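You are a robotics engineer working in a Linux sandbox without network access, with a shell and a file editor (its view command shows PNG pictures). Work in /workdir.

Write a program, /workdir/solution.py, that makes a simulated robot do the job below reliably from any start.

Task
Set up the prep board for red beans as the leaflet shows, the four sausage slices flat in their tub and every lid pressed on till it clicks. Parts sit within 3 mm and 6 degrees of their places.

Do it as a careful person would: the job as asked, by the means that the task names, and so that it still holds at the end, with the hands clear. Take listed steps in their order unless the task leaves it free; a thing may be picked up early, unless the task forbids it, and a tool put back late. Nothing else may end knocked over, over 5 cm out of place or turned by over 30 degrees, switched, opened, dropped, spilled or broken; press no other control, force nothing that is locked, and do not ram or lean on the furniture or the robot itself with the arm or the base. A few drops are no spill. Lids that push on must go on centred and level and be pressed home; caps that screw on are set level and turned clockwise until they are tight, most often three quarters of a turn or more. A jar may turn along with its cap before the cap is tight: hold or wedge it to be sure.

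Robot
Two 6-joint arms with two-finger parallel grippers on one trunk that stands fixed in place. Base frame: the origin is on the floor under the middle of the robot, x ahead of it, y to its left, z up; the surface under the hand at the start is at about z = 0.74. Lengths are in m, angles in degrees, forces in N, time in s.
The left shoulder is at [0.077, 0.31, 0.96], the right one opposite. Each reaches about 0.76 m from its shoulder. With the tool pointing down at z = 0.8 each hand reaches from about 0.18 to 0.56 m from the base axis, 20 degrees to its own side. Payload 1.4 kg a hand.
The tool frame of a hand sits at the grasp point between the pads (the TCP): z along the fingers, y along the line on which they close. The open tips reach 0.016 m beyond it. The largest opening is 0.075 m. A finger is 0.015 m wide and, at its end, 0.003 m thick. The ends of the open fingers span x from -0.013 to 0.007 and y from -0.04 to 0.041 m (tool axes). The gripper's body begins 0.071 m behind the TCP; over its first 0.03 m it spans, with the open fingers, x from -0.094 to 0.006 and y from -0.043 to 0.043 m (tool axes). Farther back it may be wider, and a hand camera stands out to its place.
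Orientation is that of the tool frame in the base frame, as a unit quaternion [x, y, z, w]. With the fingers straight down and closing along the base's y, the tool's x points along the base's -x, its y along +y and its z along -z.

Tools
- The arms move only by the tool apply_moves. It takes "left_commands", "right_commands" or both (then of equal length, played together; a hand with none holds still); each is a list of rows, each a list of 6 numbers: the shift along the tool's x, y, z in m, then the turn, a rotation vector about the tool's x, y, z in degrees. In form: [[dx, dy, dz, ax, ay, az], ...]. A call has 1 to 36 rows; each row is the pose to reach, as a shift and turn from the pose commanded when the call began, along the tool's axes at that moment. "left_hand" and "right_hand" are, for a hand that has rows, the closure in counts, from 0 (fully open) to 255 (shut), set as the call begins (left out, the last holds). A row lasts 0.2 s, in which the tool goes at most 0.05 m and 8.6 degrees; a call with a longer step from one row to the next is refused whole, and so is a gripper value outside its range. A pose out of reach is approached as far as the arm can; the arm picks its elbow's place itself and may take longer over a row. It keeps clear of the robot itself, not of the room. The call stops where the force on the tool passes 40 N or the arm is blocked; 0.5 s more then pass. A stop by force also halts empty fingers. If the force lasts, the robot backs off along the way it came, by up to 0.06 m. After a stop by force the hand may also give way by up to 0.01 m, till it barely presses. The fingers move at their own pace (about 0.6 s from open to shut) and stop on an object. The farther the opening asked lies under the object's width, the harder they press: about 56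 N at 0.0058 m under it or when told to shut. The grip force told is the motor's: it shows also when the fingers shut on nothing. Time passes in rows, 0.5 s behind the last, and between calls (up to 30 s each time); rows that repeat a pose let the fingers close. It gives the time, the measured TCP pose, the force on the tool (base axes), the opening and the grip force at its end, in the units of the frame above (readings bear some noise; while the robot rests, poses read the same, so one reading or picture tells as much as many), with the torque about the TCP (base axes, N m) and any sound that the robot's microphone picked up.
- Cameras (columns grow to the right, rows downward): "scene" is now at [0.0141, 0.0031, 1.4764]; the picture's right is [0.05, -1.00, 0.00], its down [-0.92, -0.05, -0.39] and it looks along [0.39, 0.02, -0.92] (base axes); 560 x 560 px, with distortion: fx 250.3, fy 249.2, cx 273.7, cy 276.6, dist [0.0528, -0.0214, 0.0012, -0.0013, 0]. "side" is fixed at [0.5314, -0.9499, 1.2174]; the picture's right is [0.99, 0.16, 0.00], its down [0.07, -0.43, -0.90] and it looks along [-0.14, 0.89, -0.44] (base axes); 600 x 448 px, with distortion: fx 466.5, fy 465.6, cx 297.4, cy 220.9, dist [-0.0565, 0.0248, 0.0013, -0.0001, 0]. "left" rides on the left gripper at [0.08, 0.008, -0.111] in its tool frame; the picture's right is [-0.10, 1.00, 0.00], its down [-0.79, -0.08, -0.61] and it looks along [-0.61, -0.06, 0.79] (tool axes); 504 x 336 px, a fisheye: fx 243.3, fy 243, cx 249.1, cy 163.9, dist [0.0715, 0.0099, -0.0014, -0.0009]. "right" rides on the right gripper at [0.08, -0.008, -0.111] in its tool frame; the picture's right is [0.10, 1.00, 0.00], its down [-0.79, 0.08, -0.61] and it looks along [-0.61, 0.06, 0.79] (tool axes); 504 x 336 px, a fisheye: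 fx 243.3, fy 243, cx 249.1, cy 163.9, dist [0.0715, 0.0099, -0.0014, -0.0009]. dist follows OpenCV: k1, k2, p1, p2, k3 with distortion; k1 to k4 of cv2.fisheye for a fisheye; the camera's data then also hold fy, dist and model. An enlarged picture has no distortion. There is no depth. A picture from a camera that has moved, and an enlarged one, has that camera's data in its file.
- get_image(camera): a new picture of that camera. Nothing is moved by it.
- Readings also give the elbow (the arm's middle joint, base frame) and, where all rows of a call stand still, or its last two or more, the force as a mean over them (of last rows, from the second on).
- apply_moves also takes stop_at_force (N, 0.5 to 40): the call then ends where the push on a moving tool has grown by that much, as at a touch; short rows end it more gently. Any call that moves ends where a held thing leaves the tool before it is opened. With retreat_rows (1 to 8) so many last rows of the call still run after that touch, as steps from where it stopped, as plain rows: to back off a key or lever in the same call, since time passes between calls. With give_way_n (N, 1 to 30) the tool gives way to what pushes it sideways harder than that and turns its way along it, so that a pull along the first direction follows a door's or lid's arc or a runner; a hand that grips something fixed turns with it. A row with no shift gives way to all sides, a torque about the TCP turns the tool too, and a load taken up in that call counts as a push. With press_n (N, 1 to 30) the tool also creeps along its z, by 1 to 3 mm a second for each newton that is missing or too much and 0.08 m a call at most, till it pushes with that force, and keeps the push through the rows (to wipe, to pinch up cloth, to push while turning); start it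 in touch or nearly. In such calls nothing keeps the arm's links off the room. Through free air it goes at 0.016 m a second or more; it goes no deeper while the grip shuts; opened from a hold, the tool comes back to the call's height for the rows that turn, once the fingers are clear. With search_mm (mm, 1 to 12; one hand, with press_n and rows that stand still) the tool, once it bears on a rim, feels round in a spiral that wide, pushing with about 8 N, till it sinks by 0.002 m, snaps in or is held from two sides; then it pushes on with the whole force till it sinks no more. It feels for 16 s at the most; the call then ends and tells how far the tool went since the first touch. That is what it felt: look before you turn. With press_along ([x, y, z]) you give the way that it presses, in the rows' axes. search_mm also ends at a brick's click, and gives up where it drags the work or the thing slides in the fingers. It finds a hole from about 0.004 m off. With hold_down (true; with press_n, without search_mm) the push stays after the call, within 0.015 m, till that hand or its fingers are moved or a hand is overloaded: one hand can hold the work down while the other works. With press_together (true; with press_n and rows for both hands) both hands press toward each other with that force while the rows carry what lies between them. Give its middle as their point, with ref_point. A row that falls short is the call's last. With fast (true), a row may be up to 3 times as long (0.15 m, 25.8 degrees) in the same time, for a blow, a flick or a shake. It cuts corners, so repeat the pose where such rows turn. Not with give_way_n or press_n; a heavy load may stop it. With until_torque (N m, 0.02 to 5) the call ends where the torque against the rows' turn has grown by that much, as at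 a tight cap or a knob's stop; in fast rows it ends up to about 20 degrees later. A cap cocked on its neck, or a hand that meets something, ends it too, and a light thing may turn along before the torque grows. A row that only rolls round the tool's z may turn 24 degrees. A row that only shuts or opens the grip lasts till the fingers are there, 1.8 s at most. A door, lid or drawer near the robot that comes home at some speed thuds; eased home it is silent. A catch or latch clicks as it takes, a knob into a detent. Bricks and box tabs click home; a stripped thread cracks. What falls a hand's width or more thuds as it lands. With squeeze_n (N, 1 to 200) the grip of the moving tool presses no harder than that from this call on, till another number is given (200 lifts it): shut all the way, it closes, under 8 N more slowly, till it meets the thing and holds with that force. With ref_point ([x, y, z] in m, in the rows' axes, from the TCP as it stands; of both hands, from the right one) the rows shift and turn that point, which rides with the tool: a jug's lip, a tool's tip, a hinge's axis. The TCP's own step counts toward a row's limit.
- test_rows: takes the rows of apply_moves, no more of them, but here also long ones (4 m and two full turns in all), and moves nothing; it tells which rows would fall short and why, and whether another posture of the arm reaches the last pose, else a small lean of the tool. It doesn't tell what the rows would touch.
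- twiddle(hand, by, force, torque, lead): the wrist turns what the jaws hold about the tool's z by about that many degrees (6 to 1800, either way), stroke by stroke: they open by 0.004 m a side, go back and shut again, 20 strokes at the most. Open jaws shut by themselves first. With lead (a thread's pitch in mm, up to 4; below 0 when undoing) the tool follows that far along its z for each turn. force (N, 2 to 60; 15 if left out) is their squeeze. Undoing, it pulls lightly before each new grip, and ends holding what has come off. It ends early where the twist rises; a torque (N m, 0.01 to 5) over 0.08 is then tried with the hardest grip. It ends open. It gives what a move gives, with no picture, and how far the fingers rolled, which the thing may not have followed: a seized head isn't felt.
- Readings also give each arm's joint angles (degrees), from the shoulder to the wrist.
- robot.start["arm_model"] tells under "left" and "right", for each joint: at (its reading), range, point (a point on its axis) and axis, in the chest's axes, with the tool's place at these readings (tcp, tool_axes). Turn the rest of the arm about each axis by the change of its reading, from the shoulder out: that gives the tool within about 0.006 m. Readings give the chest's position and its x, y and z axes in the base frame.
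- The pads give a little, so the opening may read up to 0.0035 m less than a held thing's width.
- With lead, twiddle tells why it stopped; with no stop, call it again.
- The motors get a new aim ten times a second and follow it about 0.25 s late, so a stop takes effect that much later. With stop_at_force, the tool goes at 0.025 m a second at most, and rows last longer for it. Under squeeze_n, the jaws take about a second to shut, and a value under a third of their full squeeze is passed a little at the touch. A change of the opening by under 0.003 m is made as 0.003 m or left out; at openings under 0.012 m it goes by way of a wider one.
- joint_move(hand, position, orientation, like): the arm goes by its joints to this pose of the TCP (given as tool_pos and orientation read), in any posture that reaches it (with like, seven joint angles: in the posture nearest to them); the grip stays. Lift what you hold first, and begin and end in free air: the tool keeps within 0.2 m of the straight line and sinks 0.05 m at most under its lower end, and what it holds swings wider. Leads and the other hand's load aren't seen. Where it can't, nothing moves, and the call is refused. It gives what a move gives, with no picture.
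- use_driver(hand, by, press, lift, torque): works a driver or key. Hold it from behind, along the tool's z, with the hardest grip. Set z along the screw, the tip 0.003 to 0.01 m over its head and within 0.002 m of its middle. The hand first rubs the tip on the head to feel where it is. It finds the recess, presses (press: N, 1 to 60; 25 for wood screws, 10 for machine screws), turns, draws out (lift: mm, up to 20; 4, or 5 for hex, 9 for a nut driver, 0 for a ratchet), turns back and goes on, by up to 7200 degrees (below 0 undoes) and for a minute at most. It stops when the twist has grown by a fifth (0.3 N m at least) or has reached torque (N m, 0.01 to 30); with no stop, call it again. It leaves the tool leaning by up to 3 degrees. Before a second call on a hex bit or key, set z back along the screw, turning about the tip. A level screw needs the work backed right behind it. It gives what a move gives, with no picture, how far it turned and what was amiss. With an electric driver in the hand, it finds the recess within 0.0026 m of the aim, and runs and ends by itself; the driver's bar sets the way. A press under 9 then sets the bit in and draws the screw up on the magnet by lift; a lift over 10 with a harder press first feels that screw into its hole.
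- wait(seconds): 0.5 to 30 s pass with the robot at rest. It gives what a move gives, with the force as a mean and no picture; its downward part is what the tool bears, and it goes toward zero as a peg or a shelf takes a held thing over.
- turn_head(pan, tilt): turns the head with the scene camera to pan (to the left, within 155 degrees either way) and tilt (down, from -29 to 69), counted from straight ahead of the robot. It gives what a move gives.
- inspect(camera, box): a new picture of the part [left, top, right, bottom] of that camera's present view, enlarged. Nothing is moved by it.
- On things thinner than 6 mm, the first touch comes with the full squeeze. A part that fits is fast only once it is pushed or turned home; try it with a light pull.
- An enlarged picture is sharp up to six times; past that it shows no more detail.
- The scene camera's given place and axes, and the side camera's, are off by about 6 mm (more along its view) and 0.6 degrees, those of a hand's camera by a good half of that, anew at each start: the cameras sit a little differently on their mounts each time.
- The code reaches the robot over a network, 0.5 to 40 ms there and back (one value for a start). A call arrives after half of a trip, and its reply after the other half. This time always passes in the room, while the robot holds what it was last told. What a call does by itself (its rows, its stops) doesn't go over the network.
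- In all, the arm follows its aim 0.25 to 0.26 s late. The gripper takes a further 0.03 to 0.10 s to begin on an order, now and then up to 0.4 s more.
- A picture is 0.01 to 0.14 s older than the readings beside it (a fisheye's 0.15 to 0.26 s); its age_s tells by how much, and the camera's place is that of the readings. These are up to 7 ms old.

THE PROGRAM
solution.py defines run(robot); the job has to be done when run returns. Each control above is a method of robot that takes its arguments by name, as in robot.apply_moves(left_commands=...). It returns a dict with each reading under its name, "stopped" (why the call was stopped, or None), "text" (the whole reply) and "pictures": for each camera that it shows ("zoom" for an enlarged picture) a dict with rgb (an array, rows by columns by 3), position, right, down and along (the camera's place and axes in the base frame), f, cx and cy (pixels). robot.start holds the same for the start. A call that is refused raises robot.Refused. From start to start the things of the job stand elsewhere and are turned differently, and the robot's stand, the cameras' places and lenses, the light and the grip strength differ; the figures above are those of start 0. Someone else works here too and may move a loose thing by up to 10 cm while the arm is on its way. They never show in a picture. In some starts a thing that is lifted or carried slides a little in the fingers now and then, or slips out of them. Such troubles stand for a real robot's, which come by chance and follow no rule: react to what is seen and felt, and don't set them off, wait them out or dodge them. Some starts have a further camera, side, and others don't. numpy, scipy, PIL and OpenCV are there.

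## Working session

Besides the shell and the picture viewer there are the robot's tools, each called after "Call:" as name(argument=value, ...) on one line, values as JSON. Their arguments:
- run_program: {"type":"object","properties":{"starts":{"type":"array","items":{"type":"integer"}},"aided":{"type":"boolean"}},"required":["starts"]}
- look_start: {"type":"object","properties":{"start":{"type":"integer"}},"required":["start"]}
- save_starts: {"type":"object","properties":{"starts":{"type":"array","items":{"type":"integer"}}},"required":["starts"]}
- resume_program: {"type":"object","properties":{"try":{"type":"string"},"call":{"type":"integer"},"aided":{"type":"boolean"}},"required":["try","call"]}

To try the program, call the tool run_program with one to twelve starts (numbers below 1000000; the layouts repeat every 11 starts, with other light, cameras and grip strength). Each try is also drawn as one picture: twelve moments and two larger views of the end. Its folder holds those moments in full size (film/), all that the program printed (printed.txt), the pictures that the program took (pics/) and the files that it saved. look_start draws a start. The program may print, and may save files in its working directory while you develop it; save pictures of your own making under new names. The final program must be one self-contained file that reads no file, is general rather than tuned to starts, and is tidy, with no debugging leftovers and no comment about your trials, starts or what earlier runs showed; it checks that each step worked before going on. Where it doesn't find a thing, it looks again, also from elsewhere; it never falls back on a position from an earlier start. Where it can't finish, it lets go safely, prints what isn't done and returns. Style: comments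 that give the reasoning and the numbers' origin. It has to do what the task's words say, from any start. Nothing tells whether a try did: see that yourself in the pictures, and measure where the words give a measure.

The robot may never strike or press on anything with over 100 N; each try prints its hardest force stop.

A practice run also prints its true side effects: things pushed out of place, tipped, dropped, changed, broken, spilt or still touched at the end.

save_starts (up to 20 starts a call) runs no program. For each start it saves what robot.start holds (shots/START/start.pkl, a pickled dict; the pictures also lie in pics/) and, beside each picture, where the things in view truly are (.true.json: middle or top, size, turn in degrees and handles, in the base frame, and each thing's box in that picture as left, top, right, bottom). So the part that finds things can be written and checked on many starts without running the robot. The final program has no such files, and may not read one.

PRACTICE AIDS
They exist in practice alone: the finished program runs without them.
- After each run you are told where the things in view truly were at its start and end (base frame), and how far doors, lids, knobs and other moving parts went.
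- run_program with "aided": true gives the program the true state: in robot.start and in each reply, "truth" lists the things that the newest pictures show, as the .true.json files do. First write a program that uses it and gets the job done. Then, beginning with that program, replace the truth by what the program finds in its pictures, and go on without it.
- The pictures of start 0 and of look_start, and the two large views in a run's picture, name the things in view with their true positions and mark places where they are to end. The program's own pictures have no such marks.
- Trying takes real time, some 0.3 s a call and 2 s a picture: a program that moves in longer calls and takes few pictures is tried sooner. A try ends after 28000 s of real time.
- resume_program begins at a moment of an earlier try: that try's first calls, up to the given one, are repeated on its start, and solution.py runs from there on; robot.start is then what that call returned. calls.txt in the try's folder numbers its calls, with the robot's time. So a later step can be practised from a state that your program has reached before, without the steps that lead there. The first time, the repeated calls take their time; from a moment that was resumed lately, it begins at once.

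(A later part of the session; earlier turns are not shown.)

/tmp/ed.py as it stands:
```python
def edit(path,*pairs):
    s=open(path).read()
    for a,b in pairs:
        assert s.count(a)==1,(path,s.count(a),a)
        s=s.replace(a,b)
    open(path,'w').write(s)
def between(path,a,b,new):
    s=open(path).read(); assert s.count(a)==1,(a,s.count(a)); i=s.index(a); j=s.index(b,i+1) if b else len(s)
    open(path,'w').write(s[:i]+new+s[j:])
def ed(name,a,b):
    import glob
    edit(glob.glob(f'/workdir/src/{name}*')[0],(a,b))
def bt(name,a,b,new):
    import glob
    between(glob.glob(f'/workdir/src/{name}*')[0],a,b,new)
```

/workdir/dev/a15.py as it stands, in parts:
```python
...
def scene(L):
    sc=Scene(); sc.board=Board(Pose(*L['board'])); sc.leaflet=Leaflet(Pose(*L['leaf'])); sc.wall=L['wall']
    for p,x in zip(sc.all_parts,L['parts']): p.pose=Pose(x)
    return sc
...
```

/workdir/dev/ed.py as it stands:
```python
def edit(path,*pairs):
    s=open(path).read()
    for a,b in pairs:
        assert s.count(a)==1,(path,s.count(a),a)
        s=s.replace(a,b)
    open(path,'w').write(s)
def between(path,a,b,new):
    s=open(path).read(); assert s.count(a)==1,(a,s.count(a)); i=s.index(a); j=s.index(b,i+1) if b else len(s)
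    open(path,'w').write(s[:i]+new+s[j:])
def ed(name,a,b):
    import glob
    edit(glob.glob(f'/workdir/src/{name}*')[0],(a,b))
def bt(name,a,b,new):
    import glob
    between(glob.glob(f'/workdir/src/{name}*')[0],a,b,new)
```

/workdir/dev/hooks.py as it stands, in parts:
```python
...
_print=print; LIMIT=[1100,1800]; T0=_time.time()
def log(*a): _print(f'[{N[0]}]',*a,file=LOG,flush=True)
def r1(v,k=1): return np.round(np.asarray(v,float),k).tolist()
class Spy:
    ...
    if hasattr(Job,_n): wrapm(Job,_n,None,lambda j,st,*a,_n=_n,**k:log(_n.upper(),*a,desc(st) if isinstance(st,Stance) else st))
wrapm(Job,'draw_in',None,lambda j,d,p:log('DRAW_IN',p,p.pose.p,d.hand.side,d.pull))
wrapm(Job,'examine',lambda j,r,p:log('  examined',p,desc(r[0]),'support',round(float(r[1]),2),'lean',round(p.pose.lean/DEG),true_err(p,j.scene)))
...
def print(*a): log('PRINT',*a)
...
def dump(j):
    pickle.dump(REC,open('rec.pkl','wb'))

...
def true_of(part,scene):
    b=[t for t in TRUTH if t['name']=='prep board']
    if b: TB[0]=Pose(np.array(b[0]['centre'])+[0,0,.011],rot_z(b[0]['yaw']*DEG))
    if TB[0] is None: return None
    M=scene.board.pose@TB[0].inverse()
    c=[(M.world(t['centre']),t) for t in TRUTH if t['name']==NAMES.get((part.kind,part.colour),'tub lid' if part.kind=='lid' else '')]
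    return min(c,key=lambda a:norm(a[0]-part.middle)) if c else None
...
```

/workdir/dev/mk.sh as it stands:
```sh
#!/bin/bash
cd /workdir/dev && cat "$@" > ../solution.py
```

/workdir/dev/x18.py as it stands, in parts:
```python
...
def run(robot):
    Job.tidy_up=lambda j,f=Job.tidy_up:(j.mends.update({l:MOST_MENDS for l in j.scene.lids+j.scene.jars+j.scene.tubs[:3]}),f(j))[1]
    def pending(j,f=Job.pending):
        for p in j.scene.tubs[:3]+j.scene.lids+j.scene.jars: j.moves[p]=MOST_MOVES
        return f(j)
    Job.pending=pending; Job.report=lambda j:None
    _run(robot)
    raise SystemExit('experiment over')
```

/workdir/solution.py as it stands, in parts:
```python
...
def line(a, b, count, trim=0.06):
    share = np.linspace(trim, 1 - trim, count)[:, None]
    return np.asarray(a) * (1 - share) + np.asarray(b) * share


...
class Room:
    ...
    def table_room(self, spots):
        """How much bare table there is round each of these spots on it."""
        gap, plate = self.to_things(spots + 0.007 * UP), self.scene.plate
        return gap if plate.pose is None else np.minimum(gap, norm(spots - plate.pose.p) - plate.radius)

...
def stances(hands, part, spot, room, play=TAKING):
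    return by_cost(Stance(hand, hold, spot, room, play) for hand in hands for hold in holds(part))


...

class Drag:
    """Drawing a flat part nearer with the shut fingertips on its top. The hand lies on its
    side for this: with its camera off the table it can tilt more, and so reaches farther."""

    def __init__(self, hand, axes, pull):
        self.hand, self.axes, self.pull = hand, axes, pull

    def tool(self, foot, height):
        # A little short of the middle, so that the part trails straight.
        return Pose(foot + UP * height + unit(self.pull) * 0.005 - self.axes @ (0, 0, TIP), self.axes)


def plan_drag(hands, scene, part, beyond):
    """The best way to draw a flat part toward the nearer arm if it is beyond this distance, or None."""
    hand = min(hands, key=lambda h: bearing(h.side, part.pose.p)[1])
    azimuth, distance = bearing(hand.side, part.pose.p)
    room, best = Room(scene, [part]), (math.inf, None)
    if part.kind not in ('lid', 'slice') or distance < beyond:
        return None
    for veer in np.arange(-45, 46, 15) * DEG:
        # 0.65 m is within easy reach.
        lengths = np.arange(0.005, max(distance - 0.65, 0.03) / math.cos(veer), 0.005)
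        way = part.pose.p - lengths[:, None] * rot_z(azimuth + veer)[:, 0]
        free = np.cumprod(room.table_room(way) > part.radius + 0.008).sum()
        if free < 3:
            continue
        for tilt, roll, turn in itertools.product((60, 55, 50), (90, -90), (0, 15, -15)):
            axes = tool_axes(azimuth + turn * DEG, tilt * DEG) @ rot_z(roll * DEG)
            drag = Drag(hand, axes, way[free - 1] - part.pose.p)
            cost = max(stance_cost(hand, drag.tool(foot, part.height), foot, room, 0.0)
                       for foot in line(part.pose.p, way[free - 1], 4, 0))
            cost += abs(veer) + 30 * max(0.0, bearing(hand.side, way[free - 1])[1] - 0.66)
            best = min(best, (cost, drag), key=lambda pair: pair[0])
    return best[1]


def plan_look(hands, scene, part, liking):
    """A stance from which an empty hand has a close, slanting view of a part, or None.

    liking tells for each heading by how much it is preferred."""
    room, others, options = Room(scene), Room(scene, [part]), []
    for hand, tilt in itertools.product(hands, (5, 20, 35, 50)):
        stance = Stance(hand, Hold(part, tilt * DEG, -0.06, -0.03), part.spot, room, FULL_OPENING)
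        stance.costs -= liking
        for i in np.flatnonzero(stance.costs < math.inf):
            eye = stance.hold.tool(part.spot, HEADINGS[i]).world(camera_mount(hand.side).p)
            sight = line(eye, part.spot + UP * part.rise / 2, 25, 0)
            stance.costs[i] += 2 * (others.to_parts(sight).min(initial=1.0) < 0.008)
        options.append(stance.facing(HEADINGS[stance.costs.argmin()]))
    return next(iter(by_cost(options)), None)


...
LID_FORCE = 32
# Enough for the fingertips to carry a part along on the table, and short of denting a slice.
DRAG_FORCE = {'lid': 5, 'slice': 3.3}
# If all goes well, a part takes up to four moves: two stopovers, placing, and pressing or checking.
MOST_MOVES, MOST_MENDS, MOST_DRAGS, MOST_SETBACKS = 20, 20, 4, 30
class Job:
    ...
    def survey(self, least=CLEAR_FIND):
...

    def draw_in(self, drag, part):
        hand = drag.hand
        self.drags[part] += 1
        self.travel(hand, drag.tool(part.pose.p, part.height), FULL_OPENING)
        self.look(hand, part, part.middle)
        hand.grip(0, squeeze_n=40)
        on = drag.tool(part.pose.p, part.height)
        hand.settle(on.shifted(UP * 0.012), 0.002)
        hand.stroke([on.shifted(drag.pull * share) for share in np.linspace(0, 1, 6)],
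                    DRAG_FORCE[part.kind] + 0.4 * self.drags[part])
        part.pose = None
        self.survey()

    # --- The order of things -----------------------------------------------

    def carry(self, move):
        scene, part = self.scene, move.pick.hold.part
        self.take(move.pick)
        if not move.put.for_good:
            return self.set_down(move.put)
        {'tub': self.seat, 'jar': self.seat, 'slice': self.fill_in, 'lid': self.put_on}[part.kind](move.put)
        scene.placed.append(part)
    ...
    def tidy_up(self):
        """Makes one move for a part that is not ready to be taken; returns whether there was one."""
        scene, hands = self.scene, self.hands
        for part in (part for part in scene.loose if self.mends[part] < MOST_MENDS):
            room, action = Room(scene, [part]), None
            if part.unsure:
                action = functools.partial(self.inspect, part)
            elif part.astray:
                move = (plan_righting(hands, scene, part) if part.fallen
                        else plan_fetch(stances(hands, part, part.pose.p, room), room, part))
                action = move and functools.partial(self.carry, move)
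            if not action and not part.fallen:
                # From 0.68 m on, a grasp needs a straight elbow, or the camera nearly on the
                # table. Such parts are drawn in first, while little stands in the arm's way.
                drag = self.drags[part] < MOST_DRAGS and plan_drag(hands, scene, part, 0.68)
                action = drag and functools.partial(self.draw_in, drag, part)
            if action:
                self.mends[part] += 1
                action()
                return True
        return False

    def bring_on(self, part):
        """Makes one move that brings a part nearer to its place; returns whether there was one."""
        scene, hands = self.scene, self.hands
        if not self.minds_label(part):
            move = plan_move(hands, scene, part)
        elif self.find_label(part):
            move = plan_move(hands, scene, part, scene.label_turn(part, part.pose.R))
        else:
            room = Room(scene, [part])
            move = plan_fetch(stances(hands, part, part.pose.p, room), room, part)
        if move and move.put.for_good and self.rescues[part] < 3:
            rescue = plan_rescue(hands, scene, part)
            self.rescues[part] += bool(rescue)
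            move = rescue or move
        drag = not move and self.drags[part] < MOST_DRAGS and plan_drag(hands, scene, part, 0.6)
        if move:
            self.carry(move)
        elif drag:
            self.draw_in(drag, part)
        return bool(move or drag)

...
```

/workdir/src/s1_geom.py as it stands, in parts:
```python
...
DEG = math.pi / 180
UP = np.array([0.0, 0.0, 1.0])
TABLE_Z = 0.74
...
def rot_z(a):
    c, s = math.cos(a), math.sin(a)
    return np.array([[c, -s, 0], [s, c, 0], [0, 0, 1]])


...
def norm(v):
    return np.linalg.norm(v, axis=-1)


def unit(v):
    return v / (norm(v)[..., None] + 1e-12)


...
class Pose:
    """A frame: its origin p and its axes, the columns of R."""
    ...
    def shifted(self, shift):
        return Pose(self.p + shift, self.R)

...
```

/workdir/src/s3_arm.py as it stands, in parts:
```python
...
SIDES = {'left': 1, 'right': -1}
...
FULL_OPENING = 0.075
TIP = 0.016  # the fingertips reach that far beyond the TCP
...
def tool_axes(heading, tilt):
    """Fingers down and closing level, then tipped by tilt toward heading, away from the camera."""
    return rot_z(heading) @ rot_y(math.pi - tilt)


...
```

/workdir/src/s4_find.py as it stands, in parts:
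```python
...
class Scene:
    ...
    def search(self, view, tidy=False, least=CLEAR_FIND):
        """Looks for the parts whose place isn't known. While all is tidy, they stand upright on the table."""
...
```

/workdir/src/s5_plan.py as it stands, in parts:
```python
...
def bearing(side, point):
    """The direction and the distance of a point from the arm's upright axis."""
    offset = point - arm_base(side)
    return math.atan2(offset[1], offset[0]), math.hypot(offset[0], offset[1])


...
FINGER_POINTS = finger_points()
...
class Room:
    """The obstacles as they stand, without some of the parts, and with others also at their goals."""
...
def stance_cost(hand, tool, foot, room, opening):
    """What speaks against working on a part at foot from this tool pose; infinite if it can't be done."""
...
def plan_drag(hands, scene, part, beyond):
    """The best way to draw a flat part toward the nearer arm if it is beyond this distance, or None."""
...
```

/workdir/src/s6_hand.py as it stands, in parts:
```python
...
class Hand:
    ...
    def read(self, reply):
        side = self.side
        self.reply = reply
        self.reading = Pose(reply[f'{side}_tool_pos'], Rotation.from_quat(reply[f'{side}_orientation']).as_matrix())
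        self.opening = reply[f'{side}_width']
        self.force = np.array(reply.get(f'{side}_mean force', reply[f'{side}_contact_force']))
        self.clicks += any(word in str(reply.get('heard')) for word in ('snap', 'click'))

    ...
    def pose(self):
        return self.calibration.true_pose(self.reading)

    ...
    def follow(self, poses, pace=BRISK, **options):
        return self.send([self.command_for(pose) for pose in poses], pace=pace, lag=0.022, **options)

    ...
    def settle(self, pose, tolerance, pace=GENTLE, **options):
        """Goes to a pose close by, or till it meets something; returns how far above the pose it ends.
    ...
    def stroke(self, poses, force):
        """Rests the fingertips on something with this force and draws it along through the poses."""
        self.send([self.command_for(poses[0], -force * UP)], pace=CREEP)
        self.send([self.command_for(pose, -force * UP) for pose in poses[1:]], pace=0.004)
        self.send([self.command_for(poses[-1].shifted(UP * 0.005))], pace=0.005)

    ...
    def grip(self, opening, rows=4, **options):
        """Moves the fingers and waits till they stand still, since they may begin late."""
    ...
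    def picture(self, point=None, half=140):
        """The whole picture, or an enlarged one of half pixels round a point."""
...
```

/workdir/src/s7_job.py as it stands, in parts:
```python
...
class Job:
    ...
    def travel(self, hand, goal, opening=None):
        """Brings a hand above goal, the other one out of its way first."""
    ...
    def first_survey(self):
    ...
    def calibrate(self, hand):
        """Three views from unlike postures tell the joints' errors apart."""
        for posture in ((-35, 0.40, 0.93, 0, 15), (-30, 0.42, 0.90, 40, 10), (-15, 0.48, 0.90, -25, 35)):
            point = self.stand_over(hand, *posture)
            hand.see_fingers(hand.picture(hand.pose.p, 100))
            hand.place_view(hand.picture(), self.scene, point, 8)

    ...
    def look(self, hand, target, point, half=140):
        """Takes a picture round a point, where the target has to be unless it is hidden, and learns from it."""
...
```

```bash
cd /workdir; for s in 56 70 75 30004; do echo == $s; grep "RESULT\|AXES" runs/056_start$s/log.txt; done; tail -30 runs/056_start75/log.txt | cut -c1-220; grep -A4 "STROKE" runs/056_start70/log.txt | cut -c1-200
```

```text
== 56
[17] AXES [[0.34, 0.47, 0.81], [0.94, -0.17, -0.3], [-0.0, 0.87, -0.5]]
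[28] RESULT force 4 moved [-3.0, 1.0, -0.0] r 0.738
[37] RESULT force 7 moved [-12.0, 0.1, -0.0] r 0.726
[46] RESULT force 10 moved [-10.0, 2.1, -0.0] r 0.716
[55] RESULT force 13 moved [-12.0, 1.1, -0.0] r 0.704
[64] RESULT force 16 moved [-11.0, 2.1, -0.0] r 0.693
[73] RESULT force 7 moved [-12.0, 2.1, -0.0] r 0.681
[82] RESULT force 4 moved [-9.0, 1.1, -0.0] r 0.672
== 70
[17] AXES [[0.29, 0.62, 0.73], [0.96, -0.19, -0.22], [-0.0, 0.77, -0.64]]
[28] RESULT force 4 moved [0.0, 0.0, 0.0] r 0.71
[37] RESULT force 7 moved [-10.0, 4.0, -0.0] r 0.699
[46] RESULT force 10 moved [0.0, 0.0, 0.0] r 0.699
[55] RESULT force 13 moved [0.0, 0.0, 0.0] r 0.699
[64] RESULT force 16 moved [0.0, 0.0, 0.0] r 0.699
[73] RESULT force 7 moved [-10.0, 4.0, -0.0] r 0.689
[82] RESULT force 4 moved [-0.0, 1.0, 0.0] r 0.688
== 75
[17] AXES [[-0.02, -0.5, 0.87], [-1.0, 0.01, -0.02], [-0.0, -0.87, -0.5]]
[27] RESULT force 4 moved [0.0, 0.0, 0.0] r 0.657
== 30004
[17] AXES [[-0.1, -0.64, 0.76], [-1.0, 0.06, -0.07], [-0.0, -0.77, -0.64]]
[27] RESULT force 4 moved [0.0, 0.0, 0.0] r 0.685
[36] RESULT force 7 moved [-9.0, -1.0, -0.0] r 0.676
[45] RESULT force 10 moved [-9.0, -0.0, -0.0] r 0.667
[54] RESULT force 13 moved [-9.0, -0.0, -0.0] r 0.658
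[63] RESULT force 16 moved [-10.0, -0.0, -0.0] r 0.648
[72] RESULT force 7 moved [-9.0, 1.0, -0.0] r 0.639
[82] RESULT force 4 moved [-2.0, -1.0, -0.0] r 0.637
[20]    target red lid | est-true [161.7, 138.0, -0.0] tilt 0
[21]   r send n=0 t=44.3 {'rest': 4, 'squeeze_n': 40} op=0 z=0.8055 err=[0.8, 0.5, 2.1, 0.0, -0.1, -0.2] F=[0.1, -0.0, 0.2] w=0.0 g=0.0 
[22]   r send n=1 t=45.9 {'pace': 0.01, 'lag': 0.022} op=None z=0.7746 err=[-1.4, -0.1, 0.6, -0.2, 0.2, -0.3] F=[-2.6, 1.0, 1.1] w=0.0 g=0.1 
[22]   STROKE 4
[23]   r send n=1 t=48.8 {'pace': 0.003} op=None z=0.7640 err=[8.6, -3.4, 18.4, -1.7, -3.4, 0.1] F=[-0.3, 0.1, 3.7] w=0.0 g=0.1 
[24]   r send n=3 t=50.9 {'pace': 0.004} op=None z=0.7647 err=[10.8, -2.9, 18.7, -1.9, -4.2, 0.5] F=[3.3, -0.4, 2.3] w=0.0 g=0.0 
[25]   r send n=1 t=52.9 {'pace': 0.005} op=None z=0.7673 err=[0.7, -0.7, 0.3, -0.3, -0.5, 0.2] F=[2.1, -0.8, -0.8] w=0.0 g=0.1 
[26]   r send n=1 t=55.0 {'pace': 0.035, 'lag': 0.022, 'rest': 5} op=None z=0.8010 err=[-0.1, -0.2, -1.0, -0.2, -0.4, 0.1] F=[2.8, -0.8, -1.1] w=0.0 g=0.0 
[27] RESULT force 4 moved [0.0, 0.0, 0.0] r 0.657
[28]   r send n=1 t=59.1 {'pace': 0.035, 'lag': 0.022, 'rest': 5} op=0.04 z=0.7984 err=[-0.1, 0.5, -3.6, 0.1, 0.5, -0.5] F=[1.8, -1.1, -1.0] w=0.04 g=0.2 
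[29]   view (0.58, 93) corr [-0.6, 2.0, -1.6, 0.2, -0.3, 0.0] {'white lid': 0.27, 'red lid': 0.0}
[29]    target white lid | est-true [-3.4, 2.5, -0.0] tilt 0
[29]    target red lid | est-true [0.0, 0.0, -0.0] tilt 0
[30]   r send n=1 t=61.3 {'pace': 0.035, 'lag': 0.022, 'rest': 5} op=None z=0.8164 err=[0.5, 1.1, -1.3, -0.1, -0.1, 0.1] F=[0.3, -0.4, -0.8] w=0.04 g=0.1 
[31]   view (0.63, 112) corr [-0.2, 0.2, 0.7, -0.2, -0.1, -0.0] {'white lid': 0.25, 'red lid': 0.0}
[31]    target white lid | est-true [-3.4, 2.5, -0.0] tilt 0
[31]    target red lid | est-true [0.0, 0.0, -0.0] tilt 0
[32]   r send n=1 t=63.5 {'pace': 0.035, 'lag': 0.022, 'rest': 5} op=None z=0.8356 err=[1.4, 0.6, -1.3, -0.1, 0.0, 0.1] F=[0.6, -0.5, -0.7] w=0.04 g=0.1 
[33]   view (0.58, 105) corr [-0.3, 0.5, 0.7, -0.1, -0.1, -0.0] {'white lid': 0.0, 'red lid': 0.0}
[33]    target white lid | est-true [-3.4, 2.5, -0.0] tilt 0
[33]    target red lid | est-true [0.0, 0.0, -0.0] tilt 0
[34]   r send n=1 t=65.7 {'pace': 0.035, 'lag': 0.022, 'rest': 5} op=None z=0.8544 err=[0.3, 0.0, -1.9, -0.0, -0.1, -0.1] F=[0.1, 0.0, -1.0] w=0.04 g=0.0 
[34] Traceback (most recent call last):
  File "solution.py", line 2927, in run
    j.look(hand,lid,lid.middle)
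    ~~~~~~^^^^^^^^^^^^^^^^^^^^^
  File "solution.py", line 2371, in look
    raise Trouble(f'the {target} is not where it was')
<run_path>.Trouble: the red lid is not where it was

[23]   STROKE 4
[24]   r send n=1 t=51.2 {'pace': 0.003} op=None z=0.7651 err=[7.6, -2.2, 14.6, -0.5, -2.9, 0.1] F=[-1.1, 0.6, 4.6] w=0.0 g=33.4 
[25]   r send n=3 t=53.4 {'pace': 0.004} op=None z=0.7662 err=[10.5, -3.3, 15.5, -0.7, -3.8, -0.1] F=[3.1, -1.1, 2.6] w=0.0 g=33.5 
[26]   r send n=1 t=55.3 {'pace': 0.005} op=None z=0.7687 err=[0.6, 0.3, -0.5, -0.2, -0.4, 0.1] F=[1.7, -0.9, -0.4] w=0.0 g=33.7 
[27]   r send n=1 t=57.3 {'pace': 0.035, 'lag': 0.022, 'rest': 5} op=None z=0.8011 err=[0.2, 0.2, -3.2, 0.0, -0.2, 0.1] F=[1.3, -0.5, -0.9] w=0.0 g=33.7 
--
[32]   STROKE 7
[33]    TRUE new place tub lid [0.737, -0.507, 0.747] tilt 0 nearest old [0.734, -0.506, 0.747]
[33]   r send n=1 t=67.3 {'pace': 0.003} op=None z=0.7647 err=[14.2, -3.3, 24.3, -0.7, -5.1, -0.0] F=[-1.6, 0.5, 6.5] w=0.0 g=0.1 
[34]    TRUE new place tub lid [0.726, -0.503, 0.747] tilt 0 nearest old [0.734, -0.506, 0.747]
[34]   r send n=3 t=69.5 {'pace': 0.004} op=None z=0.7657 err=[16.9, -4.7, 24.8, -1.1, -6.0, -0.2] F=[3.0, -1.1, 4.6] w=0.0 g=0.2 
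--
[41]   STROKE 10
[42]   r send n=1 t=84.0 {'pace': 0.003} op=None z=0.7629 err=[19.4, -3.9, 31.8, -0.8, -6.8, -0.0] F=[-3.7, 1.4, 10.0] w=0.0 g=33.2 
[43]   r send n=3 t=86.1 {'pace': 0.004} op=None z=0.7635 err=[22.4, -5.7, 31.8, -1.3, -8.0, -0.2] F=[3.6, -1.2, 5.8] w=0.0 g=33.0 
[44]   r send n=1 t=88.8 {'pace': 0.005} op=None z=0.7687 err=[0.4, -0.5, -0.5, -0.1, -0.4, 0.2] F=[1.3, -0.3, -0.6] w=0.0 g=33.0 
[45]   r send n=1 t=90.8 {'pace': 0.035, 'lag': 0.022, 'rest': 5} op=None z=0.8023 err=[0.6, -0.3, -1.9, -0.1, -0.0, 0.2] F=[2.1, -0.7, -0.8] w=0.0 g=33.0 
--
[50]   STROKE 13
[51]   r send n=1 t=102.4 {'pace': 0.003} op=None z=0.7612 err=[25.5, -5.3, 39.7, -0.9, -8.8, -0.2] F=[-3.7, 0.9, 12.3] w=0.0 g=38.3 
[52]   r send n=3 t=104.5 {'pace': 0.004} op=None z=0.7620 err=[28.5, -7.3, 39.7, -1.5, -9.8, -0.4] F=[3.8, -1.2, 7.3] w=0.0 g=38.6 
[53]   r send n=1 t=107.7 {'pace': 0.005} op=None z=0.7686 err=[1.0, -0.6, -0.5, -0.3, -0.4, 0.1] F=[-0.5, 0.1, -0.1] w=0.0 g=38.5 
[54]   r send n=1 t=109.6 {'pace': 0.035, 'lag': 0.022, 'rest': 5} op=None z=0.8014 err=[0.3, -0.7, -2.8, -0.1, -0.1, 0.1] F=[2.1, -1.0, -0.8] w=0.0 g=39.3 
--
[59]   STROKE 16
[60]   r send n=1 t=121.8 {'pace': 0.003} op=None z=0.7592 err=[31.2, -6.7, 46.9, -1.3, -10.7, -0.1] F=[-4.6, 1.3, 14.7] w=0.0 g=38.6 
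[61]   r send n=3 t=124.0 {'pace': 0.004} op=None z=0.7608 err=[35.6, -9.6, 47.5, -1.9, -11.8, -0.4] F=[4.1, -1.4, 9.0] w=0.0 g=38.1 
[62]   r send n=1 t=127.7 {'pace': 0.005} op=None z=0.7689 err=[-0.2, -0.6, -0.4, -0.3, -0.0, 0.2] F=[-0.5, 0.3, -0.4] w=0.0 g=38.6 
[63]   r send n=1 t=129.7 {'pace': 0.035, 'lag': 0.022, 'rest': 5} op=None z=0.8017 err=[0.0, -0.6, -2.6, -0.2, 0.2, 0.1] F=[2.0, -0.8, -0.8] w=0.0 g=38.4 
--
[68]   STROKE 7
[69]   r send n=1 t=139.7 {'pace': 0.003} op=None z=0.7648 err=[14.2, -2.8, 24.1, -0.5, -5.0, -0.1] F=[-2.9, 1.1, 7.2] w=0.0 g=0.0 
[70]    TRUE new place tub lid [0.717, -0.499, 0.747] tilt 0 nearest old [0.726, -0.503, 0.747]
[70]   r send n=3 t=141.8 {'pace': 0.004} op=None z=0.7657 err=[16.8, -5.0, 24.7, -0.9, -6.0, -0.2] F=[2.9, -0.9, 4.7] w=0.0 g=0.1 
[71]    TRUE new place tub lid [0.714, -0.498, 0.747] tilt 0 nearest old [0.717, -0.499, 0.747]
--
[77]   STROKE 4
[78]   r send n=1 t=154.8 {'pace': 0.003} op=None z=0.7654 err=[8.9, -1.8, 14.6, -0.5, -3.1, 0.1] F=[-2.1, 1.0, 4.8] w=0.0 g=38.5 
[79]   r send n=3 t=156.9 {'pace': 0.004} op=None z=0.7664 err=[11.5, -3.3, 15.4, -0.8, -4.0, -0.2] F=[3.2, -1.0, 2.5] w=0.0 g=39.2 
[80]   r send n=1 t=158.6 {'pace': 0.005} op=None z=0.7688 err=[0.9, -0.2, -0.4, 0.0, -0.6, -0.1] F=[1.7, -0.9, -0.4] w=0.0 g=38.0 
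[81]   r send n=1 t=160.6 {'pace': 0.035, 'lag': 0.022, 'rest': 5} op=None z=0.8021 err=[1.1, -0.3, -2.1, -0.1, -0.3, -0.1] F=[2.0, -0.7, -1.1] w=0.0 g=38.8 
```

```bash
cd /workdir; cat > dev/h12.py <<'EOF'
import glob,re,numpy as np,os,sys
for d in sorted(glob.glob('/workdir/runs/'+sys.argv[1]+'*')):
    if not os.path.exists(d+'/log.txt'): continue
    L=open(d+'/log.txt').read().split('\n')
    for i,l in enumerate(L):
        if 'STROKE' not in l: continue
        s=[x for x in L[i+1:i+9] if ' send ' in x][:2]
        res=[x for x in L[i+1:i+14] if 'RESULT' in x][:1]
        z=[float(re.search(r' z=([\d.]+)',x)[1]) for x in s]; F=[eval(re.search(r'F=(\[.*?\])',x)[1]) for x in s]
        if z[0]>.78: continue
        print(os.path.basename(d)[:14],'f',l.split()[-1][:4],'dz',round((z[1]-z[0])*1e3),F[1],re.search(r'w=\S+ g=\S+',s[1])[0],'SLID' if z[1]-z[0]<-.005 else '',res and res[0][12:])
EOF
python dev/h12.py 056; python dev/h12.py 0[34] | awk '{print $1,$3,$9,$10,$11}' | column -c 200
```

```text
056_start30004 f 4 dz 0 [3.7, -0.1, 2.0] w=0.0 g=13.2  force 4 moved [0.0, 0.0, 0.0] r 0.685
056_start30004 f 7 dz 1 [3.6, -0.1, 4.2] w=0.0 g=0.0  force 7 moved [-9.0, -1.0, -0.0] r 0.676
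056_start30004 f 10 dz 1 [3.6, -0.1, 5.4] w=0.0 g=10.8  force 10 moved [-9.0, -0.0, -0.0] r 0.667
056_start30004 f 13 dz 0 [3.6, -0.2, 6.8] w=0.0 g=10.7  force 13 moved [-9.0, -0.0, -0.0] r 0.658
056_start30004 f 16 dz 1 [4.3, -0.5, 8.6] w=0.0 g=10.5  force 16 moved [-10.0, -0.0, -0.0] r 0.648
056_start30004 f 7 dz 0 [2.4, -0.2, 4.4] w=0.0 g=11.3  force 7 moved [-9.0, 1.0, -0.0] r 0.639
056_start30004 f 4 dz 1 [2.3, 0.1, 2.1] w=0.0 g=10.3  force 4 moved [-2.0, -1.0, -0.0] r 0.637
056_start56 f 4 dz 1 [2.9, -0.1, 2.2] w=0.0 g=11.0  force 4 moved [-3.0, 1.0, -0.0] r 0.738
056_start56 f 7 dz 1 [2.6, 0.4, 4.2] w=0.0 g=10.8  force 7 moved [-12.0, 0.1, -0.0] r 0.726
056_start56 f 10 dz 0 [2.5, -0.3, 6.3] w=0.0 g=0.1  force 10 moved [-10.0, 2.1, -0.0] r 0.716
056_start56 f 13 dz 0 [1.9, -0.5, 8.2] w=0.0 g=13.7  force 13 moved [-12.0, 1.1, -0.0] r 0.704
056_start56 f 16 dz 1 [4.3, -0.3, 9.4] w=0.0 g=0.0  force 16 moved [-11.0, 2.1, -0.0] r 0.693
056_start56 f 7 dz 1 [2.6, -0.1, 4.1] w=0.0 g=11.1  force 7 moved [-12.0, 2.1, -0.0] r 0.681
056_start56 f 4 dz 0 [2.2, -0.5, 1.7] w=0.0 g=7.8  force 4 moved [-9.0, 1.1, -0.0] r 0.672
056_start70 f 4 dz 1 [3.1, -1.1, 2.6] w=0.0 g=33.5  force 4 moved [0.0, 0.0, 0.0] r 0.71
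056_start70 f 7 dz 1 [3.0, -1.1, 4.6] w=0.0 g=0.2  force 7 moved [-10.0, 4.0, -0.0] r 0.699
056_start70 f 10 dz 1 [3.6, -1.2, 5.8] w=0.0 g=33.0  force 10 moved [0.0, 0.0, 0.0] r 0.699
056_start70 f 13 dz 1 [3.8, -1.2, 7.3] w=0.0 g=38.6  force 13 moved [0.0, 0.0, 0.0] r 0.699
056_start70 f 16 dz 2 [4.1, -1.4, 9.0] w=0.0 g=38.1  force 16 moved [0.0, 0.0, 0.0] r 0.699
056_start70 f 7 dz 1 [2.9, -0.9, 4.7] w=0.0 g=0.1  force 7 moved [-10.0, 4.0, -0.0] r 0.689
056_start70 f 4 dz 1 [3.2, -1.0, 2.5] w=0.0 g=39.2  force 4 moved [-0.0, 1.0, 0.0] r 0.688
056_start75 f 4 dz 1 [3.3, -0.4, 2.3] w=0.0 g=0.0  force 4 moved [0.0, 0.0, 0.0] r 0.657bash: column: command not found
```

```bash
cd /workdir/dev; cat > x20.py <<'EOF'
LIMIT[:]=[190,700]
def run(robot):
    j=JOB[0]=Job(Spy(robot)); sc=j.scene
    try:
        j.first_survey()
        lid=max(sc.lids,key=lambda p:min(bearing(s,p.pose.p)[1] for s in SIDES))
        hand=min(j.hands,key=lambda h:bearing(h.side,lid.pose.p)[1]); j.calibrate(hand)
        pull=unit(plan_drag(j.hands,sc,lid,0.6).pull)*0.015
        room=Room(sc,[lid])
        for roll,tilt,op,off,force in ((90,60,0,.036,4),(0,52,0,-.015,4),(0,55,0,-.02,4),(90,50,0.004,0,4),(90,50,0.004,0,7),(90,50,0,0,7),(45,55,0,0,4),(25,52,0,0,4),(0,50,0,0,4),(0,50,0.02,-.01,4),(90,60,0,.036,3),(90,60,0,0,7),(90,60,0.004,0,7),(90,50,0,.036,4)):
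            az=bearing(hand.side,lid.pose.p)[0]
            def tool(axes):
                P=FINGER_POINTS[FINGER_POINTS[:,2]>.015]+(0,op/2,0); P=np.r_[P,P*(1,-1,1)]@axes.T
                tip=np.r_[(axes@(0,0,TIP))[:2],P[:,2].min()]
                return Pose(lid.top-unit(pull)*off-tip-UP*(0.002 if off>.03 else 0),axes)
            opts=[(stance_cost(hand,tool(a),lid.pose.p,room,op),i,a) for i,a in enumerate(tool_axes(az+t*DEG,tilt*DEG)@rot_z(s*roll*DEG) for t in (0,10,-10,20,-20,30,-30) for s in (1,-1))]
            c,_,axes=min(opts)
            if c==math.inf: log('RESULT',roll,tilt,op,off,force,'infeasible at r',round(bearing(hand.side,lid.pose.p)[1],3)); continue
            j.travel(hand,tool(axes),FULL_OPENING)
            j.look(hand,lid,lid.middle)
            a=true_of(lid,sc)[0]
            hand.grip(op,squeeze_n=40)
            on=tool(axes)
            hand.settle(on.shifted(UP*0.012),0.002)
            hand.stroke([on.shifted(pull*s) for s in np.linspace(0,1,4)],force)
            hand.follow([on.shifted(UP*0.04+pull)],rest=5)
            hand.picture(); b=true_of(lid,sc)[0]
            log('RESULT',roll,tilt,op,off,force,'moved',r1((b-a)*1e3),'r',round(bearing(hand.side,b)[1],3))
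            if norm(b-lid.middle)<.05: lid.pose=Pose(np.r_[b[:2],TABLE_Z])
    except Exception as e:
        import traceback; log(traceback.format_exc()); _print('CRASH',repr(e)[:200])
    finally:
        dump(j)
    raise SystemExit('experiment over')
EOF
./mk.sh ../src/s*.py hooks.py x20.py
```

```text
(no output)
```

Call:
run_program(starts=[70,68,56], aided=true)

```text
start 70: the program crashed; ended at 325 s after 157 calls; force stops 0; side effects: none; picture: runs/057_start70/film.png
truly, at the start (base frame, m): prep board middle [0.457, -0.002, 0.751], turned -6.0 degrees; celery tub middle [0.506, 0.371, 0.77], turned -66.0 degrees; pepper tub middle [0.375, 0.213, 0.77], turned 59.0 degrees; onion tub middle [0.615, 0.158, 0.77], turned -8.0 degrees; sausage tub middle [0.724, 0.371, 0.77], turned -94.0 degrees; cajun seasoning jar middle [0.527, 0.173, 0.768], turned -42.0 degrees; black pepper jar middle [0.512, 0.477, 0.768], turned 97.0 degrees; bouillon jar middle [0.292, 0.267, 0.768], turned -121.0 degrees; thyme jar middle [0.642, 0.364, 0.768], turned -57.0 degrees; thick sausage slice middle [0.464, -0.4, 0.746], turned 6.0 degrees; thick sausage slice middle [0.647, -0.153, 0.746], turned -140.0 degrees; thick sausage slice middle [0.384, -0.144, 0.746], turned 126.0 degrees; thick sausage slice middle [0.536, -0.244, 0.75], turned 87.0 degrees; tub lid middle [0.282, -0.265, 0.747], turned -134.0 degrees; tub lid middle [0.676, -0.396, 0.747], turned -102.0 degrees; tub lid middle [0.734, -0.506, 0.747], turned 86.0 degrees
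truly, at the end (base frame, m): prep board middle [0.457, -0.002, 0.751], turned -6.0 degrees; celery tub middle [0.506, 0.371, 0.77], turned -66.0 degrees; pepper tub middle [0.375, 0.213, 0.77], turned 59.0 degrees; onion tub middle [0.615, 0.158, 0.77], turned -8.0 degrees; sausage tub middle [0.724, 0.371, 0.77], turned -94.0 degrees; cajun seasoning jar middle [0.527, 0.173, 0.768], turned -42.0 degrees; black pepper jar middle [0.512, 0.477, 0.768], turned 97.0 degrees; bouillon jar middle [0.292, 0.267, 0.768], turned -121.0 degrees; thyme jar middle [0.642, 0.364, 0.768], turned -57.0 degrees; thick sausage slice middle [0.464, -0.4, 0.746], turned 6.0 degrees; thick sausage slice middle [0.647, -0.153, 0.746], turned -140.0 degrees; thick sausage slice middle [0.384, -0.144, 0.746], turned 126.0 degrees; thick sausage slice middle [0.536, -0.244, 0.75], turned 87.0 degrees; tub lid middle [0.282, -0.265, 0.747], turned -134.0 degrees; tub lid middle [0.676, -0.396, 0.747], turned -102.0 degrees; tub lid middle [0.683, -0.484, 0.747], turned 86.0 degrees
experiment over

start 68: the program crashed; ended at 326 s after 158 calls; force stops 0; side effects: none; picture: runs/057_start68/film.png
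truly, at the start (base frame, m): prep board middle [0.431, -0.012, 0.751], turned -176.0 degrees; celery tub middle [0.343, 0.364, 0.77], turned 56.0 degrees; pepper tub middle [0.366, 0.14, 0.77], turned -16.0 degrees; onion tub middle [0.707, 0.389, 0.77], turned -75.0 degrees; sausage tub middle [0.49, 0.407, 0.77], turned -149.0 degrees; cajun seasoning jar middle [0.476, 0.198, 0.768], turned -157.0 degrees; black pepper jar middle [0.76, 0.238, 0.768], turned -154.0 degrees; bouillon jar middle [0.668, 0.069, 0.768], turned -45.0 degrees; thyme jar middle [0.639, 0.278, 0.768], turned -116.0 degrees; thick sausage slice middle [0.516, -0.517, 0.746], turned 40.0 degrees; thick sausage slice middle [0.664, -0.119, 0.746], turned 72.0 degrees; thick sausage slice middle [0.617, -0.29, 0.746], turned 154.0 degrees; thick sausage slice middle [0.304, -0.309, 0.746], turned 83.0 degrees; tub lid middle [0.563, -0.445, 0.747], turned 89.0 degrees; tub lid middle [0.735, -0.446, 0.747], turned -49.0 degrees; tub lid middle [0.393, -0.471, 0.747], turned 68.0 degrees
truly, at the end (base frame, m): prep board middle [0.431, -0.012, 0.751], turned -176.0 degrees; celery tub middle [0.343, 0.364, 0.77], turned 56.0 degrees; pepper tub middle [0.366, 0.14, 0.77], turned -16.0 degrees; onion tub middle [0.707, 0.389, 0.77], turned -75.0 degrees; sausage tub middle [0.49, 0.407, 0.77], turned -149.0 degrees; cajun seasoning jar middle [0.476, 0.198, 0.768], turned -157.0 degrees; black pepper jar middle [0.76, 0.238, 0.768], turned -154.0 degrees; bouillon jar middle [0.668, 0.069, 0.768], turned -45.0 degrees; thyme jar middle [0.639, 0.278, 0.768], turned -116.0 degrees; thick sausage slice middle [0.516, -0.517, 0.746], turned 40.0 degrees; thick sausage slice middle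 [0.664, -0.119, 0.746], turned 72.0 degrees; thick sausage slice middle [0.617, -0.29, 0.746], turned 154.0 degrees; thick sausage slice middle [0.304, -0.309, 0.746], turned 83.0 degrees; tub lid middle [0.563, -0.445, 0.747], turned 89.0 degrees; tub lid middle [0.653, -0.435, 0.747], turned -50.0 degrees; tub lid middle [0.393, -0.471, 0.747], turned 68.0 degrees
experiment over

start 56: the program crashed; ended at 237 s after 108 calls; force stops 0; side effects: none; picture: runs/057_start56/film.png
truly, at the start (base frame, m): prep board middle [0.567, 0.129, 0.751], turned -90.0 degrees; celery tub middle [0.424, 0.383, 0.77], turned 139.0 degrees; pepper tub middle [0.387, 0.503, 0.77], turned 14.0 degrees; onion tub middle [0.686, 0.367, 0.77], turned -16.0 degrees; sausage tub middle [0.373, 0.243, 0.77], turned 48.0 degrees; cajun seasoning jar middle [0.47, 0.537, 0.768], turned 66.0 degrees; black pepper jar middle [0.503, 0.392, 0.768], turned 152.0 degrees; bouillon jar middle [0.5, 0.46, 0.768], turned -15.0 degrees; thyme jar middle [0.688, 0.041, 0.768], turned -123.0 degrees; thick sausage slice middle [0.337, 0.139, 0.746], turned 9.0 degrees; thick sausage slice middle [0.694, 0.161, 0.746], turned 26.0 degrees; thick sausage slice middle [0.356, -0.111, 0.746], turned 59.0 degrees; thick sausage slice middle [0.429, -0.405, 0.746], turned 142.0 degrees; tub lid middle [0.675, -0.1, 0.747], turned 106.0 degrees; tub lid middle [0.684, -0.248, 0.747], turned -145.0 degrees; tub lid middle [0.791, -0.363, 0.747], turned 68.0 degrees
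truly, at the end (base frame, m): prep board middle [0.567, 0.129, 0.751], turned -90.0 degrees; celery tub middle [0.424, 0.383, 0.77], turned 139.0 degrees; pepper tub middle [0.387, 0.503, 0.77], turned 14.0 degrees; onion tub middle [0.686, 0.367, 0.77], turned -16.0 degrees; sausage tub middle [0.373, 0.243, 0.77], turned 48.0 degrees; cajun seasoning jar middle [0.47, 0.537, 0.768], turned 66.0 degrees; black pepper jar middle [0.503, 0.392, 0.768], turned 152.0 degrees; bouillon jar middle [0.5, 0.46, 0.768], turned -15.0 degrees; thyme jar middle [0.688, 0.041, 0.768], turned -123.0 degrees; thick sausage slice middle [0.337, 0.139, 0.746], turned 9.0 degrees; thick sausage slice middle [0.694, 0.161, 0.746], turned 26.0 degrees; thick sausage slice middle [0.356, -0.111, 0.746], turned 59.0 degrees; thick sausage slice middle [0.429, -0.405, 0.746], turned 142.0 degrees; tub lid middle [0.675, -0.1, 0.747], turned 106.0 degrees; tub lid middle [0.684, -0.248, 0.747], turned -145.0 degrees; tub lid middle [0.737, -0.352, 0.747], turned 65.0 degrees
experiment over
```

```bash
cd /workdir; python dev/h12.py 057; grep -h "infeas" runs/057*/log.txt
```

```text
057_start56 f 4 dz -11 [4.0, -0.3, -0.7] w=0.0 g=8.8 SLID 0 55 0 -0.02 4 moved [0.0, 0.0, 0.0] r 0.741
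057_start56 f 4 dz 1 [4.1, -0.3, 2.3] w=0.0037 g=0.0  90 50 0.004 0 4 moved [-12.0, 1.1, -0.0] r 0.729
057_start56 f 7 dz 1 [3.7, -0.5, 4.2] w=0.0048 g=0.0  90 50 0.004 0 7 moved [-10.0, 3.1, -0.0] r 0.719
057_start56 f 7 dz 1 [3.1, -0.4, 4.0] w=0.0 g=20.4  90 50 0 0 7 moved [0.0, 0.0, 0.0] r 0.719
057_start56 f 4 dz 0 [3.7, -0.7, 2.2] w=0.0 g=11.1  45 55 0 0 4 moved [0.0, 0.0, 0.0] r 0.719
057_start56 f 3 dz 1 [3.1, -0.5, 1.6] w=0.0 g=11.3  90 60 0 0.036 3 moved [-11.0, 1.1, -0.0] r 0.708
057_start56 f 7 dz 1 [3.6, -0.1, 3.2] w=0.0 g=14.3  90 60 0 0 7 moved [0.0, 0.0, 0.0] r 0.708
057_start56 f 7 dz 1 [2.2, -0.6, 4.3] w=0.0035 g=0.0  90 60 0.004 0 7 moved [-10.0, 4.1, -0.0] r 0.698
057_start56 f 4 dz 1 [3.5, -0.3, 2.1] w=0.0 g=11.4   90 50 0 0.036 4 moved [-11.0, 2.1, -0.0] r 0.687
057_start68 f 4 dz 0 [2.8, 0.0, 2.6] w=0.0 g=13.8  90 60 0 0.036 4 moved [-12.0, 1.9, -0.0] r 0.677
057_start68 f 4 dz -11 [2.8, -0.4, -1.0] w=0.0 g=41.6 SLID 0 52 0 -0.015 4 moved [0.0, 0.0, 0.0] r 0.677
057_start68 f 4 dz -11 [2.1, -0.4, -0.2] w=0.0003 g=0.1 SLID 0 55 0 -0.02 4 moved [0.0, 0.0, 0.0] r 0.677
057_start68 f 4 dz 0 [3.4, -0.7, 2.3] w=0.0039 g=0.1  90 50 0.004 0 4 moved [-11.0, 1.9, -0.0] r 0.666
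057_start68 f 7 dz 1 [3.6, -0.4, 4.2] w=0.0033 g=0.0  90 50 0.004 0 7 moved [-11.0, 0.9, -0.0] r 0.655
057_start68 f 7 dz 1 [3.2, -0.4, 3.8] w=0.0 g=14.1  90 50 0 0 7 moved [-2.0, -0.0, -0.0] r 0.653
057_start68 f 4 dz 1 [3.2, -0.5, 2.5] w=0.0 g=41.7  45 55 0 0 4 moved [0.0, 0.0, 0.0] r 0.653
057_start68 f 4 dz 0 [2.7, -0.4, 3.7] w=0.0 g=0.0  25 52 0 0 4 moved [0.0, 0.0, 0.0] r 0.653
057_start68 f 4 dz 0 [1.8, -0.2, 2.9] w=0.0 g=0.1   0 50 0 0 4 moved [0.0, 0.0, 0.0] r 0.653
057_start68 f 4 dz 0 [1.5, -0.3, 3.1] w=0.0198 g=0.1   0 50 0.02 -0.01 4 moved [0.0, 0.0, 0.0] r 0.653
057_start68 f 3 dz 0 [2.8, -0.5, 1.8] w=0.0 g=45.8   90 60 0 0.036 3 moved [-11.0, 1.9, -0.0] r 0.642
057_start68 f 7 dz 1 [3.6, -1.0, 4.2] w=0.0 g=0.0   90 60 0 0 7 moved [-12.0, 1.9, -0.0] r 0.63
057_start68 f 7 dz 0 [3.1, -0.5, 4.6] w=0.0036 g=0.0   90 60 0.004 0 7 moved [-11.0, 0.9, -0.0] r 0.619
057_start68 f 4 dz 0 [3.0, -0.1, 3.1] w=0.0006 g=0.1   90 50 0 0.036 4 moved [-12.0, 0.9, -0.0] r 0.607
057_start70 f 4 dz 1 [2.4, -0.4, 1.9] w=0.0 g=28.4  90 60 0 0.036 4 moved [-12.0, 4.0, -0.0] r 0.698
057_start70 f 4 dz -9 [1.4, -0.3, 0.6] w=0.0 g=28.6 SLID 0 52 0 -0.015 4 moved [2.0, -1.0, 0.0] r 0.7
057_start70 f 4 dz -11 [2.8, -0.5, -0.5] w=0.0 g=28.7 SLID 0 55 0 -0.02 4 moved [1.0, 0.0, 0.0] r 0.701
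057_start70 f 4 dz 1 [3.2, -0.9, 2.9] w=0.0039 g=0.0  90 50 0.004 0 4 moved [-2.0, 1.0, -0.0] r 0.699
057_start70 f 7 dz 1 [3.4, -1.1, 4.3] w=0.0036 g=0.0  90 50 0.004 0 7 moved [-9.0, 4.0, -0.0] r 0.689
057_start70 f 7 dz 1 [3.1, -0.9, 4.0] w=0.0 g=29.2  90 50 0 0 7 moved [0.0, 0.0, 0.0] r 0.689
057_start70 f 4 dz 0 [3.2, -1.4, 2.5] w=0.0 g=28.8  45 55 0 0 4 moved [0.0, 0.0, 0.0] r 0.689
057_start70 f 4 dz 1 [2.4, -1.0, 3.5] w=0.0 g=27.0  25 52 0 0 4 moved [0.0, 0.0, 0.0] r 0.689
057_start70 f 4 dz 1 [2.5, -0.8, 3.6] w=0.0 g=28.6   0 50 0 0 4 moved [0.0, 0.0, 0.0] r 0.689
057_start70 f 4 dz 1 [2.3, -0.9, 3.7] w=0.0207 g=0.1   0 50 0.02 -0.01 4 moved [0.0, 0.0, 0.0] r 0.689
057_start70 f 3 dz 1 [2.3, -0.8, 1.9] w=0.0 g=25.2   90 60 0 0.036 3 moved [-11.0, 4.0, -0.0] r 0.677
057_start70 f 7 dz 1 [3.2, -1.4, 4.1] w=0.0 g=27.1   90 60 0 0 7 moved [0.0, 0.0, 0.0] r 0.677
057_start70 f 7 dz 1 [3.6, -1.6, 5.0] w=0.0043 g=0.0   90 60 0.004 0 7 moved [-9.0, 6.0, -0.0] r 0.667
057_start70 f 4 dz 1 [2.0, -1.1, 2.9] w=0.0 g=28.2   90 50 0 0.036 4 moved [-11.0, 4.0, -0.0] r 0.655
[17] RESULT 90 60 0 0.036 4 infeasible at r 0.74
[17] RESULT 0 52 0 -0.015 4 infeasible at r 0.74
[67] RESULT 25 52 0 0 4 infeasible at r 0.719
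[67] RESULT 0 50 0 0 4 infeasible at r 0.719
[67] RESULT 0 50 0.02 -0.01 4 infeasible at r 0.719
```

```bash
cd /workdir
cd dev; python - <<'EOF'
from ed import *
bt('s5','class Drag:','def plan_look','''class Drag:
    """Drawing a flat part nearer with one finger. The hand lies on its side for this:
    with its camera off the table it can tilt more, and so reaches farther.

    Hooked, the slanting finger bears on the part's far edge and can't slide over it. Where
    that edge is out of reach, the fingertip rests on the part's top and has to press harder."""

    # The fingers have a better hold a little apart than clamped shut.
    OPENING = 0.004

    def __init__(self, hand, part, axes, pull, hooked):
        self.hand, self.part, self.axes, self.pull, self.hooked = hand, part, axes, pull, hooked
        # A slice dents from about 7 N on.
        self.force = 3.0 if hooked else 4.5 if part.kind == 'slice' else 7.5

    def tool(self, foot):
        """The tool's pose when the part stands at foot."""
        lower = -np.sign(self.axes[2, 1])
        tip = self.axes @ (0, lower * (self.OPENING / 2 + 0.003), TIP)
        if self.hooked:
            offset = unit(self.axes[:, 2] * (1, 1, 0)) * (self.part.radius + 0.005) - 0.002 * UP
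        else:
            # A little short of the middle, so that the part trails straight.
            offset = unit(self.pull) * 0.003
        return Pose(foot + UP * self.part.height + offset - tip, self.axes)


def plan_drag(hands, scene, part, beyond):
    """The best way to draw a flat part toward the nearer arm if it is beyond this distance, or None."""
    hand = min(hands, key=lambda h: bearing(h.side, part.pose.p)[1])
    azimuth, distance = bearing(hand.side, part.pose.p)
    room, best = Room(scene, [part]), (math.inf, None)
    if part.kind not in ('lid', 'slice') or distance < beyond:
        return None
    for veer in range(-45, 46, 15):
        # 0.645 m is within easy reach, even if the part lags a little behind the finger.
        lengths = np.arange(0.005, max(distance - 0.645, 0.03) / math.cos(veer * DEG), 0.005)
        way = part.pose.p - lengths[:, None] * rot_z(azimuth + veer * DEG)[:, 0]
        free = np.cumprod(room.table_room(way) > part.radius + 0.008).sum()
        if free < 3:
            continue
        for tilt, roll, turn, hooked in itertools.product((60, 55, 50), (90, -90), range(-30, 31, 15), (True, False)):
            # Drawn across its length, the hooked finger would slide off sideways.
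            if hooked and abs(veer - turn) > 15:
                continue
            axes = tool_axes(azimuth + turn * DEG, tilt * DEG) @ rot_z(roll * DEG)
            drag = Drag(hand, part, axes, way[free - 1] - part.pose.p, hooked)
            cost = max(stance_cost(hand, drag.tool(foot), foot, room, Drag.OPENING)
                       for foot in line(part.pose.p, way[free - 1], 4, 0))
            cost += abs(veer * DEG) + 30 * max(0.0, bearing(hand.side, way[free - 1])[1] - 0.66) + 2 * (not hooked)
            best = min(best, (cost, drag), key=lambda pair: pair[0])
    return best[1]


''')
bt('s7','    def draw_in(self','    # --- The order','''    def draw_in(self, drag):
        hand, part = drag.hand, drag.part
        self.drags[part] += 1
        self.travel(hand, drag.tool(part.pose.p), FULL_OPENING)
        self.look(hand, part, part.middle)
        hand.grip(Drag.OPENING, squeeze_n=40)
        on = drag.tool(part.pose.p)
        hand.settle(on.shifted(UP * 0.012), 0.002)
        hand.stroke([on.shifted(drag.pull * share) for share in np.linspace(0, 1, 6)], drag.force)
        part.pose = None
        self.survey()

''')
ed('s7',"""# Enough for the fingertips to carry a part along on the table, and short of denting a slice.
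DRAG_FORCE = {'lid': 5, 'slice': 3.3}
""","")
ed('s7',"functools.partial(self.draw_in, drag, part)","functools.partial(self.draw_in, drag)")
ed('s7',"self.draw_in(drag, part)","self.draw_in(drag)")
edit('hooks.py',("lambda j,d,p:log('DRAW_IN',p,p.pose.p,d.hand.side,d.pull))","lambda j,d:log('DRAW_IN',d.part,d.part.pose.p,d.hand.side,d.pull,'hooked',d.hooked,'tilt',round(math.acos(-d.axes[2,2])/DEG),'r',round(bearing(d.hand.side,d.part.pose.p)[1],3)))"))
EOF
cat > x21.py <<'EOF'
LIMIT[:]=[130,600]
def _stop(j,part):
    for p in j.scene.loose:
        if p.kind in('lid','slice'):
            r=min(bearing(s,p.pose.p)[1] for s in SIDES)
            if r>.63: log('FAR',p,round(r,3),'graspable',bool(stances(j.hands,p,p.pose.p,Room(j.scene,[p]))))
    raise SystemExit('drags over')
Job.bring_on=_stop
EOF
./mk.sh ../src/s*.py hooks.py x21.py; python -c "import ast;ast.parse(open('/workdir/solution.py').read())"
```

```text
(no output)
```

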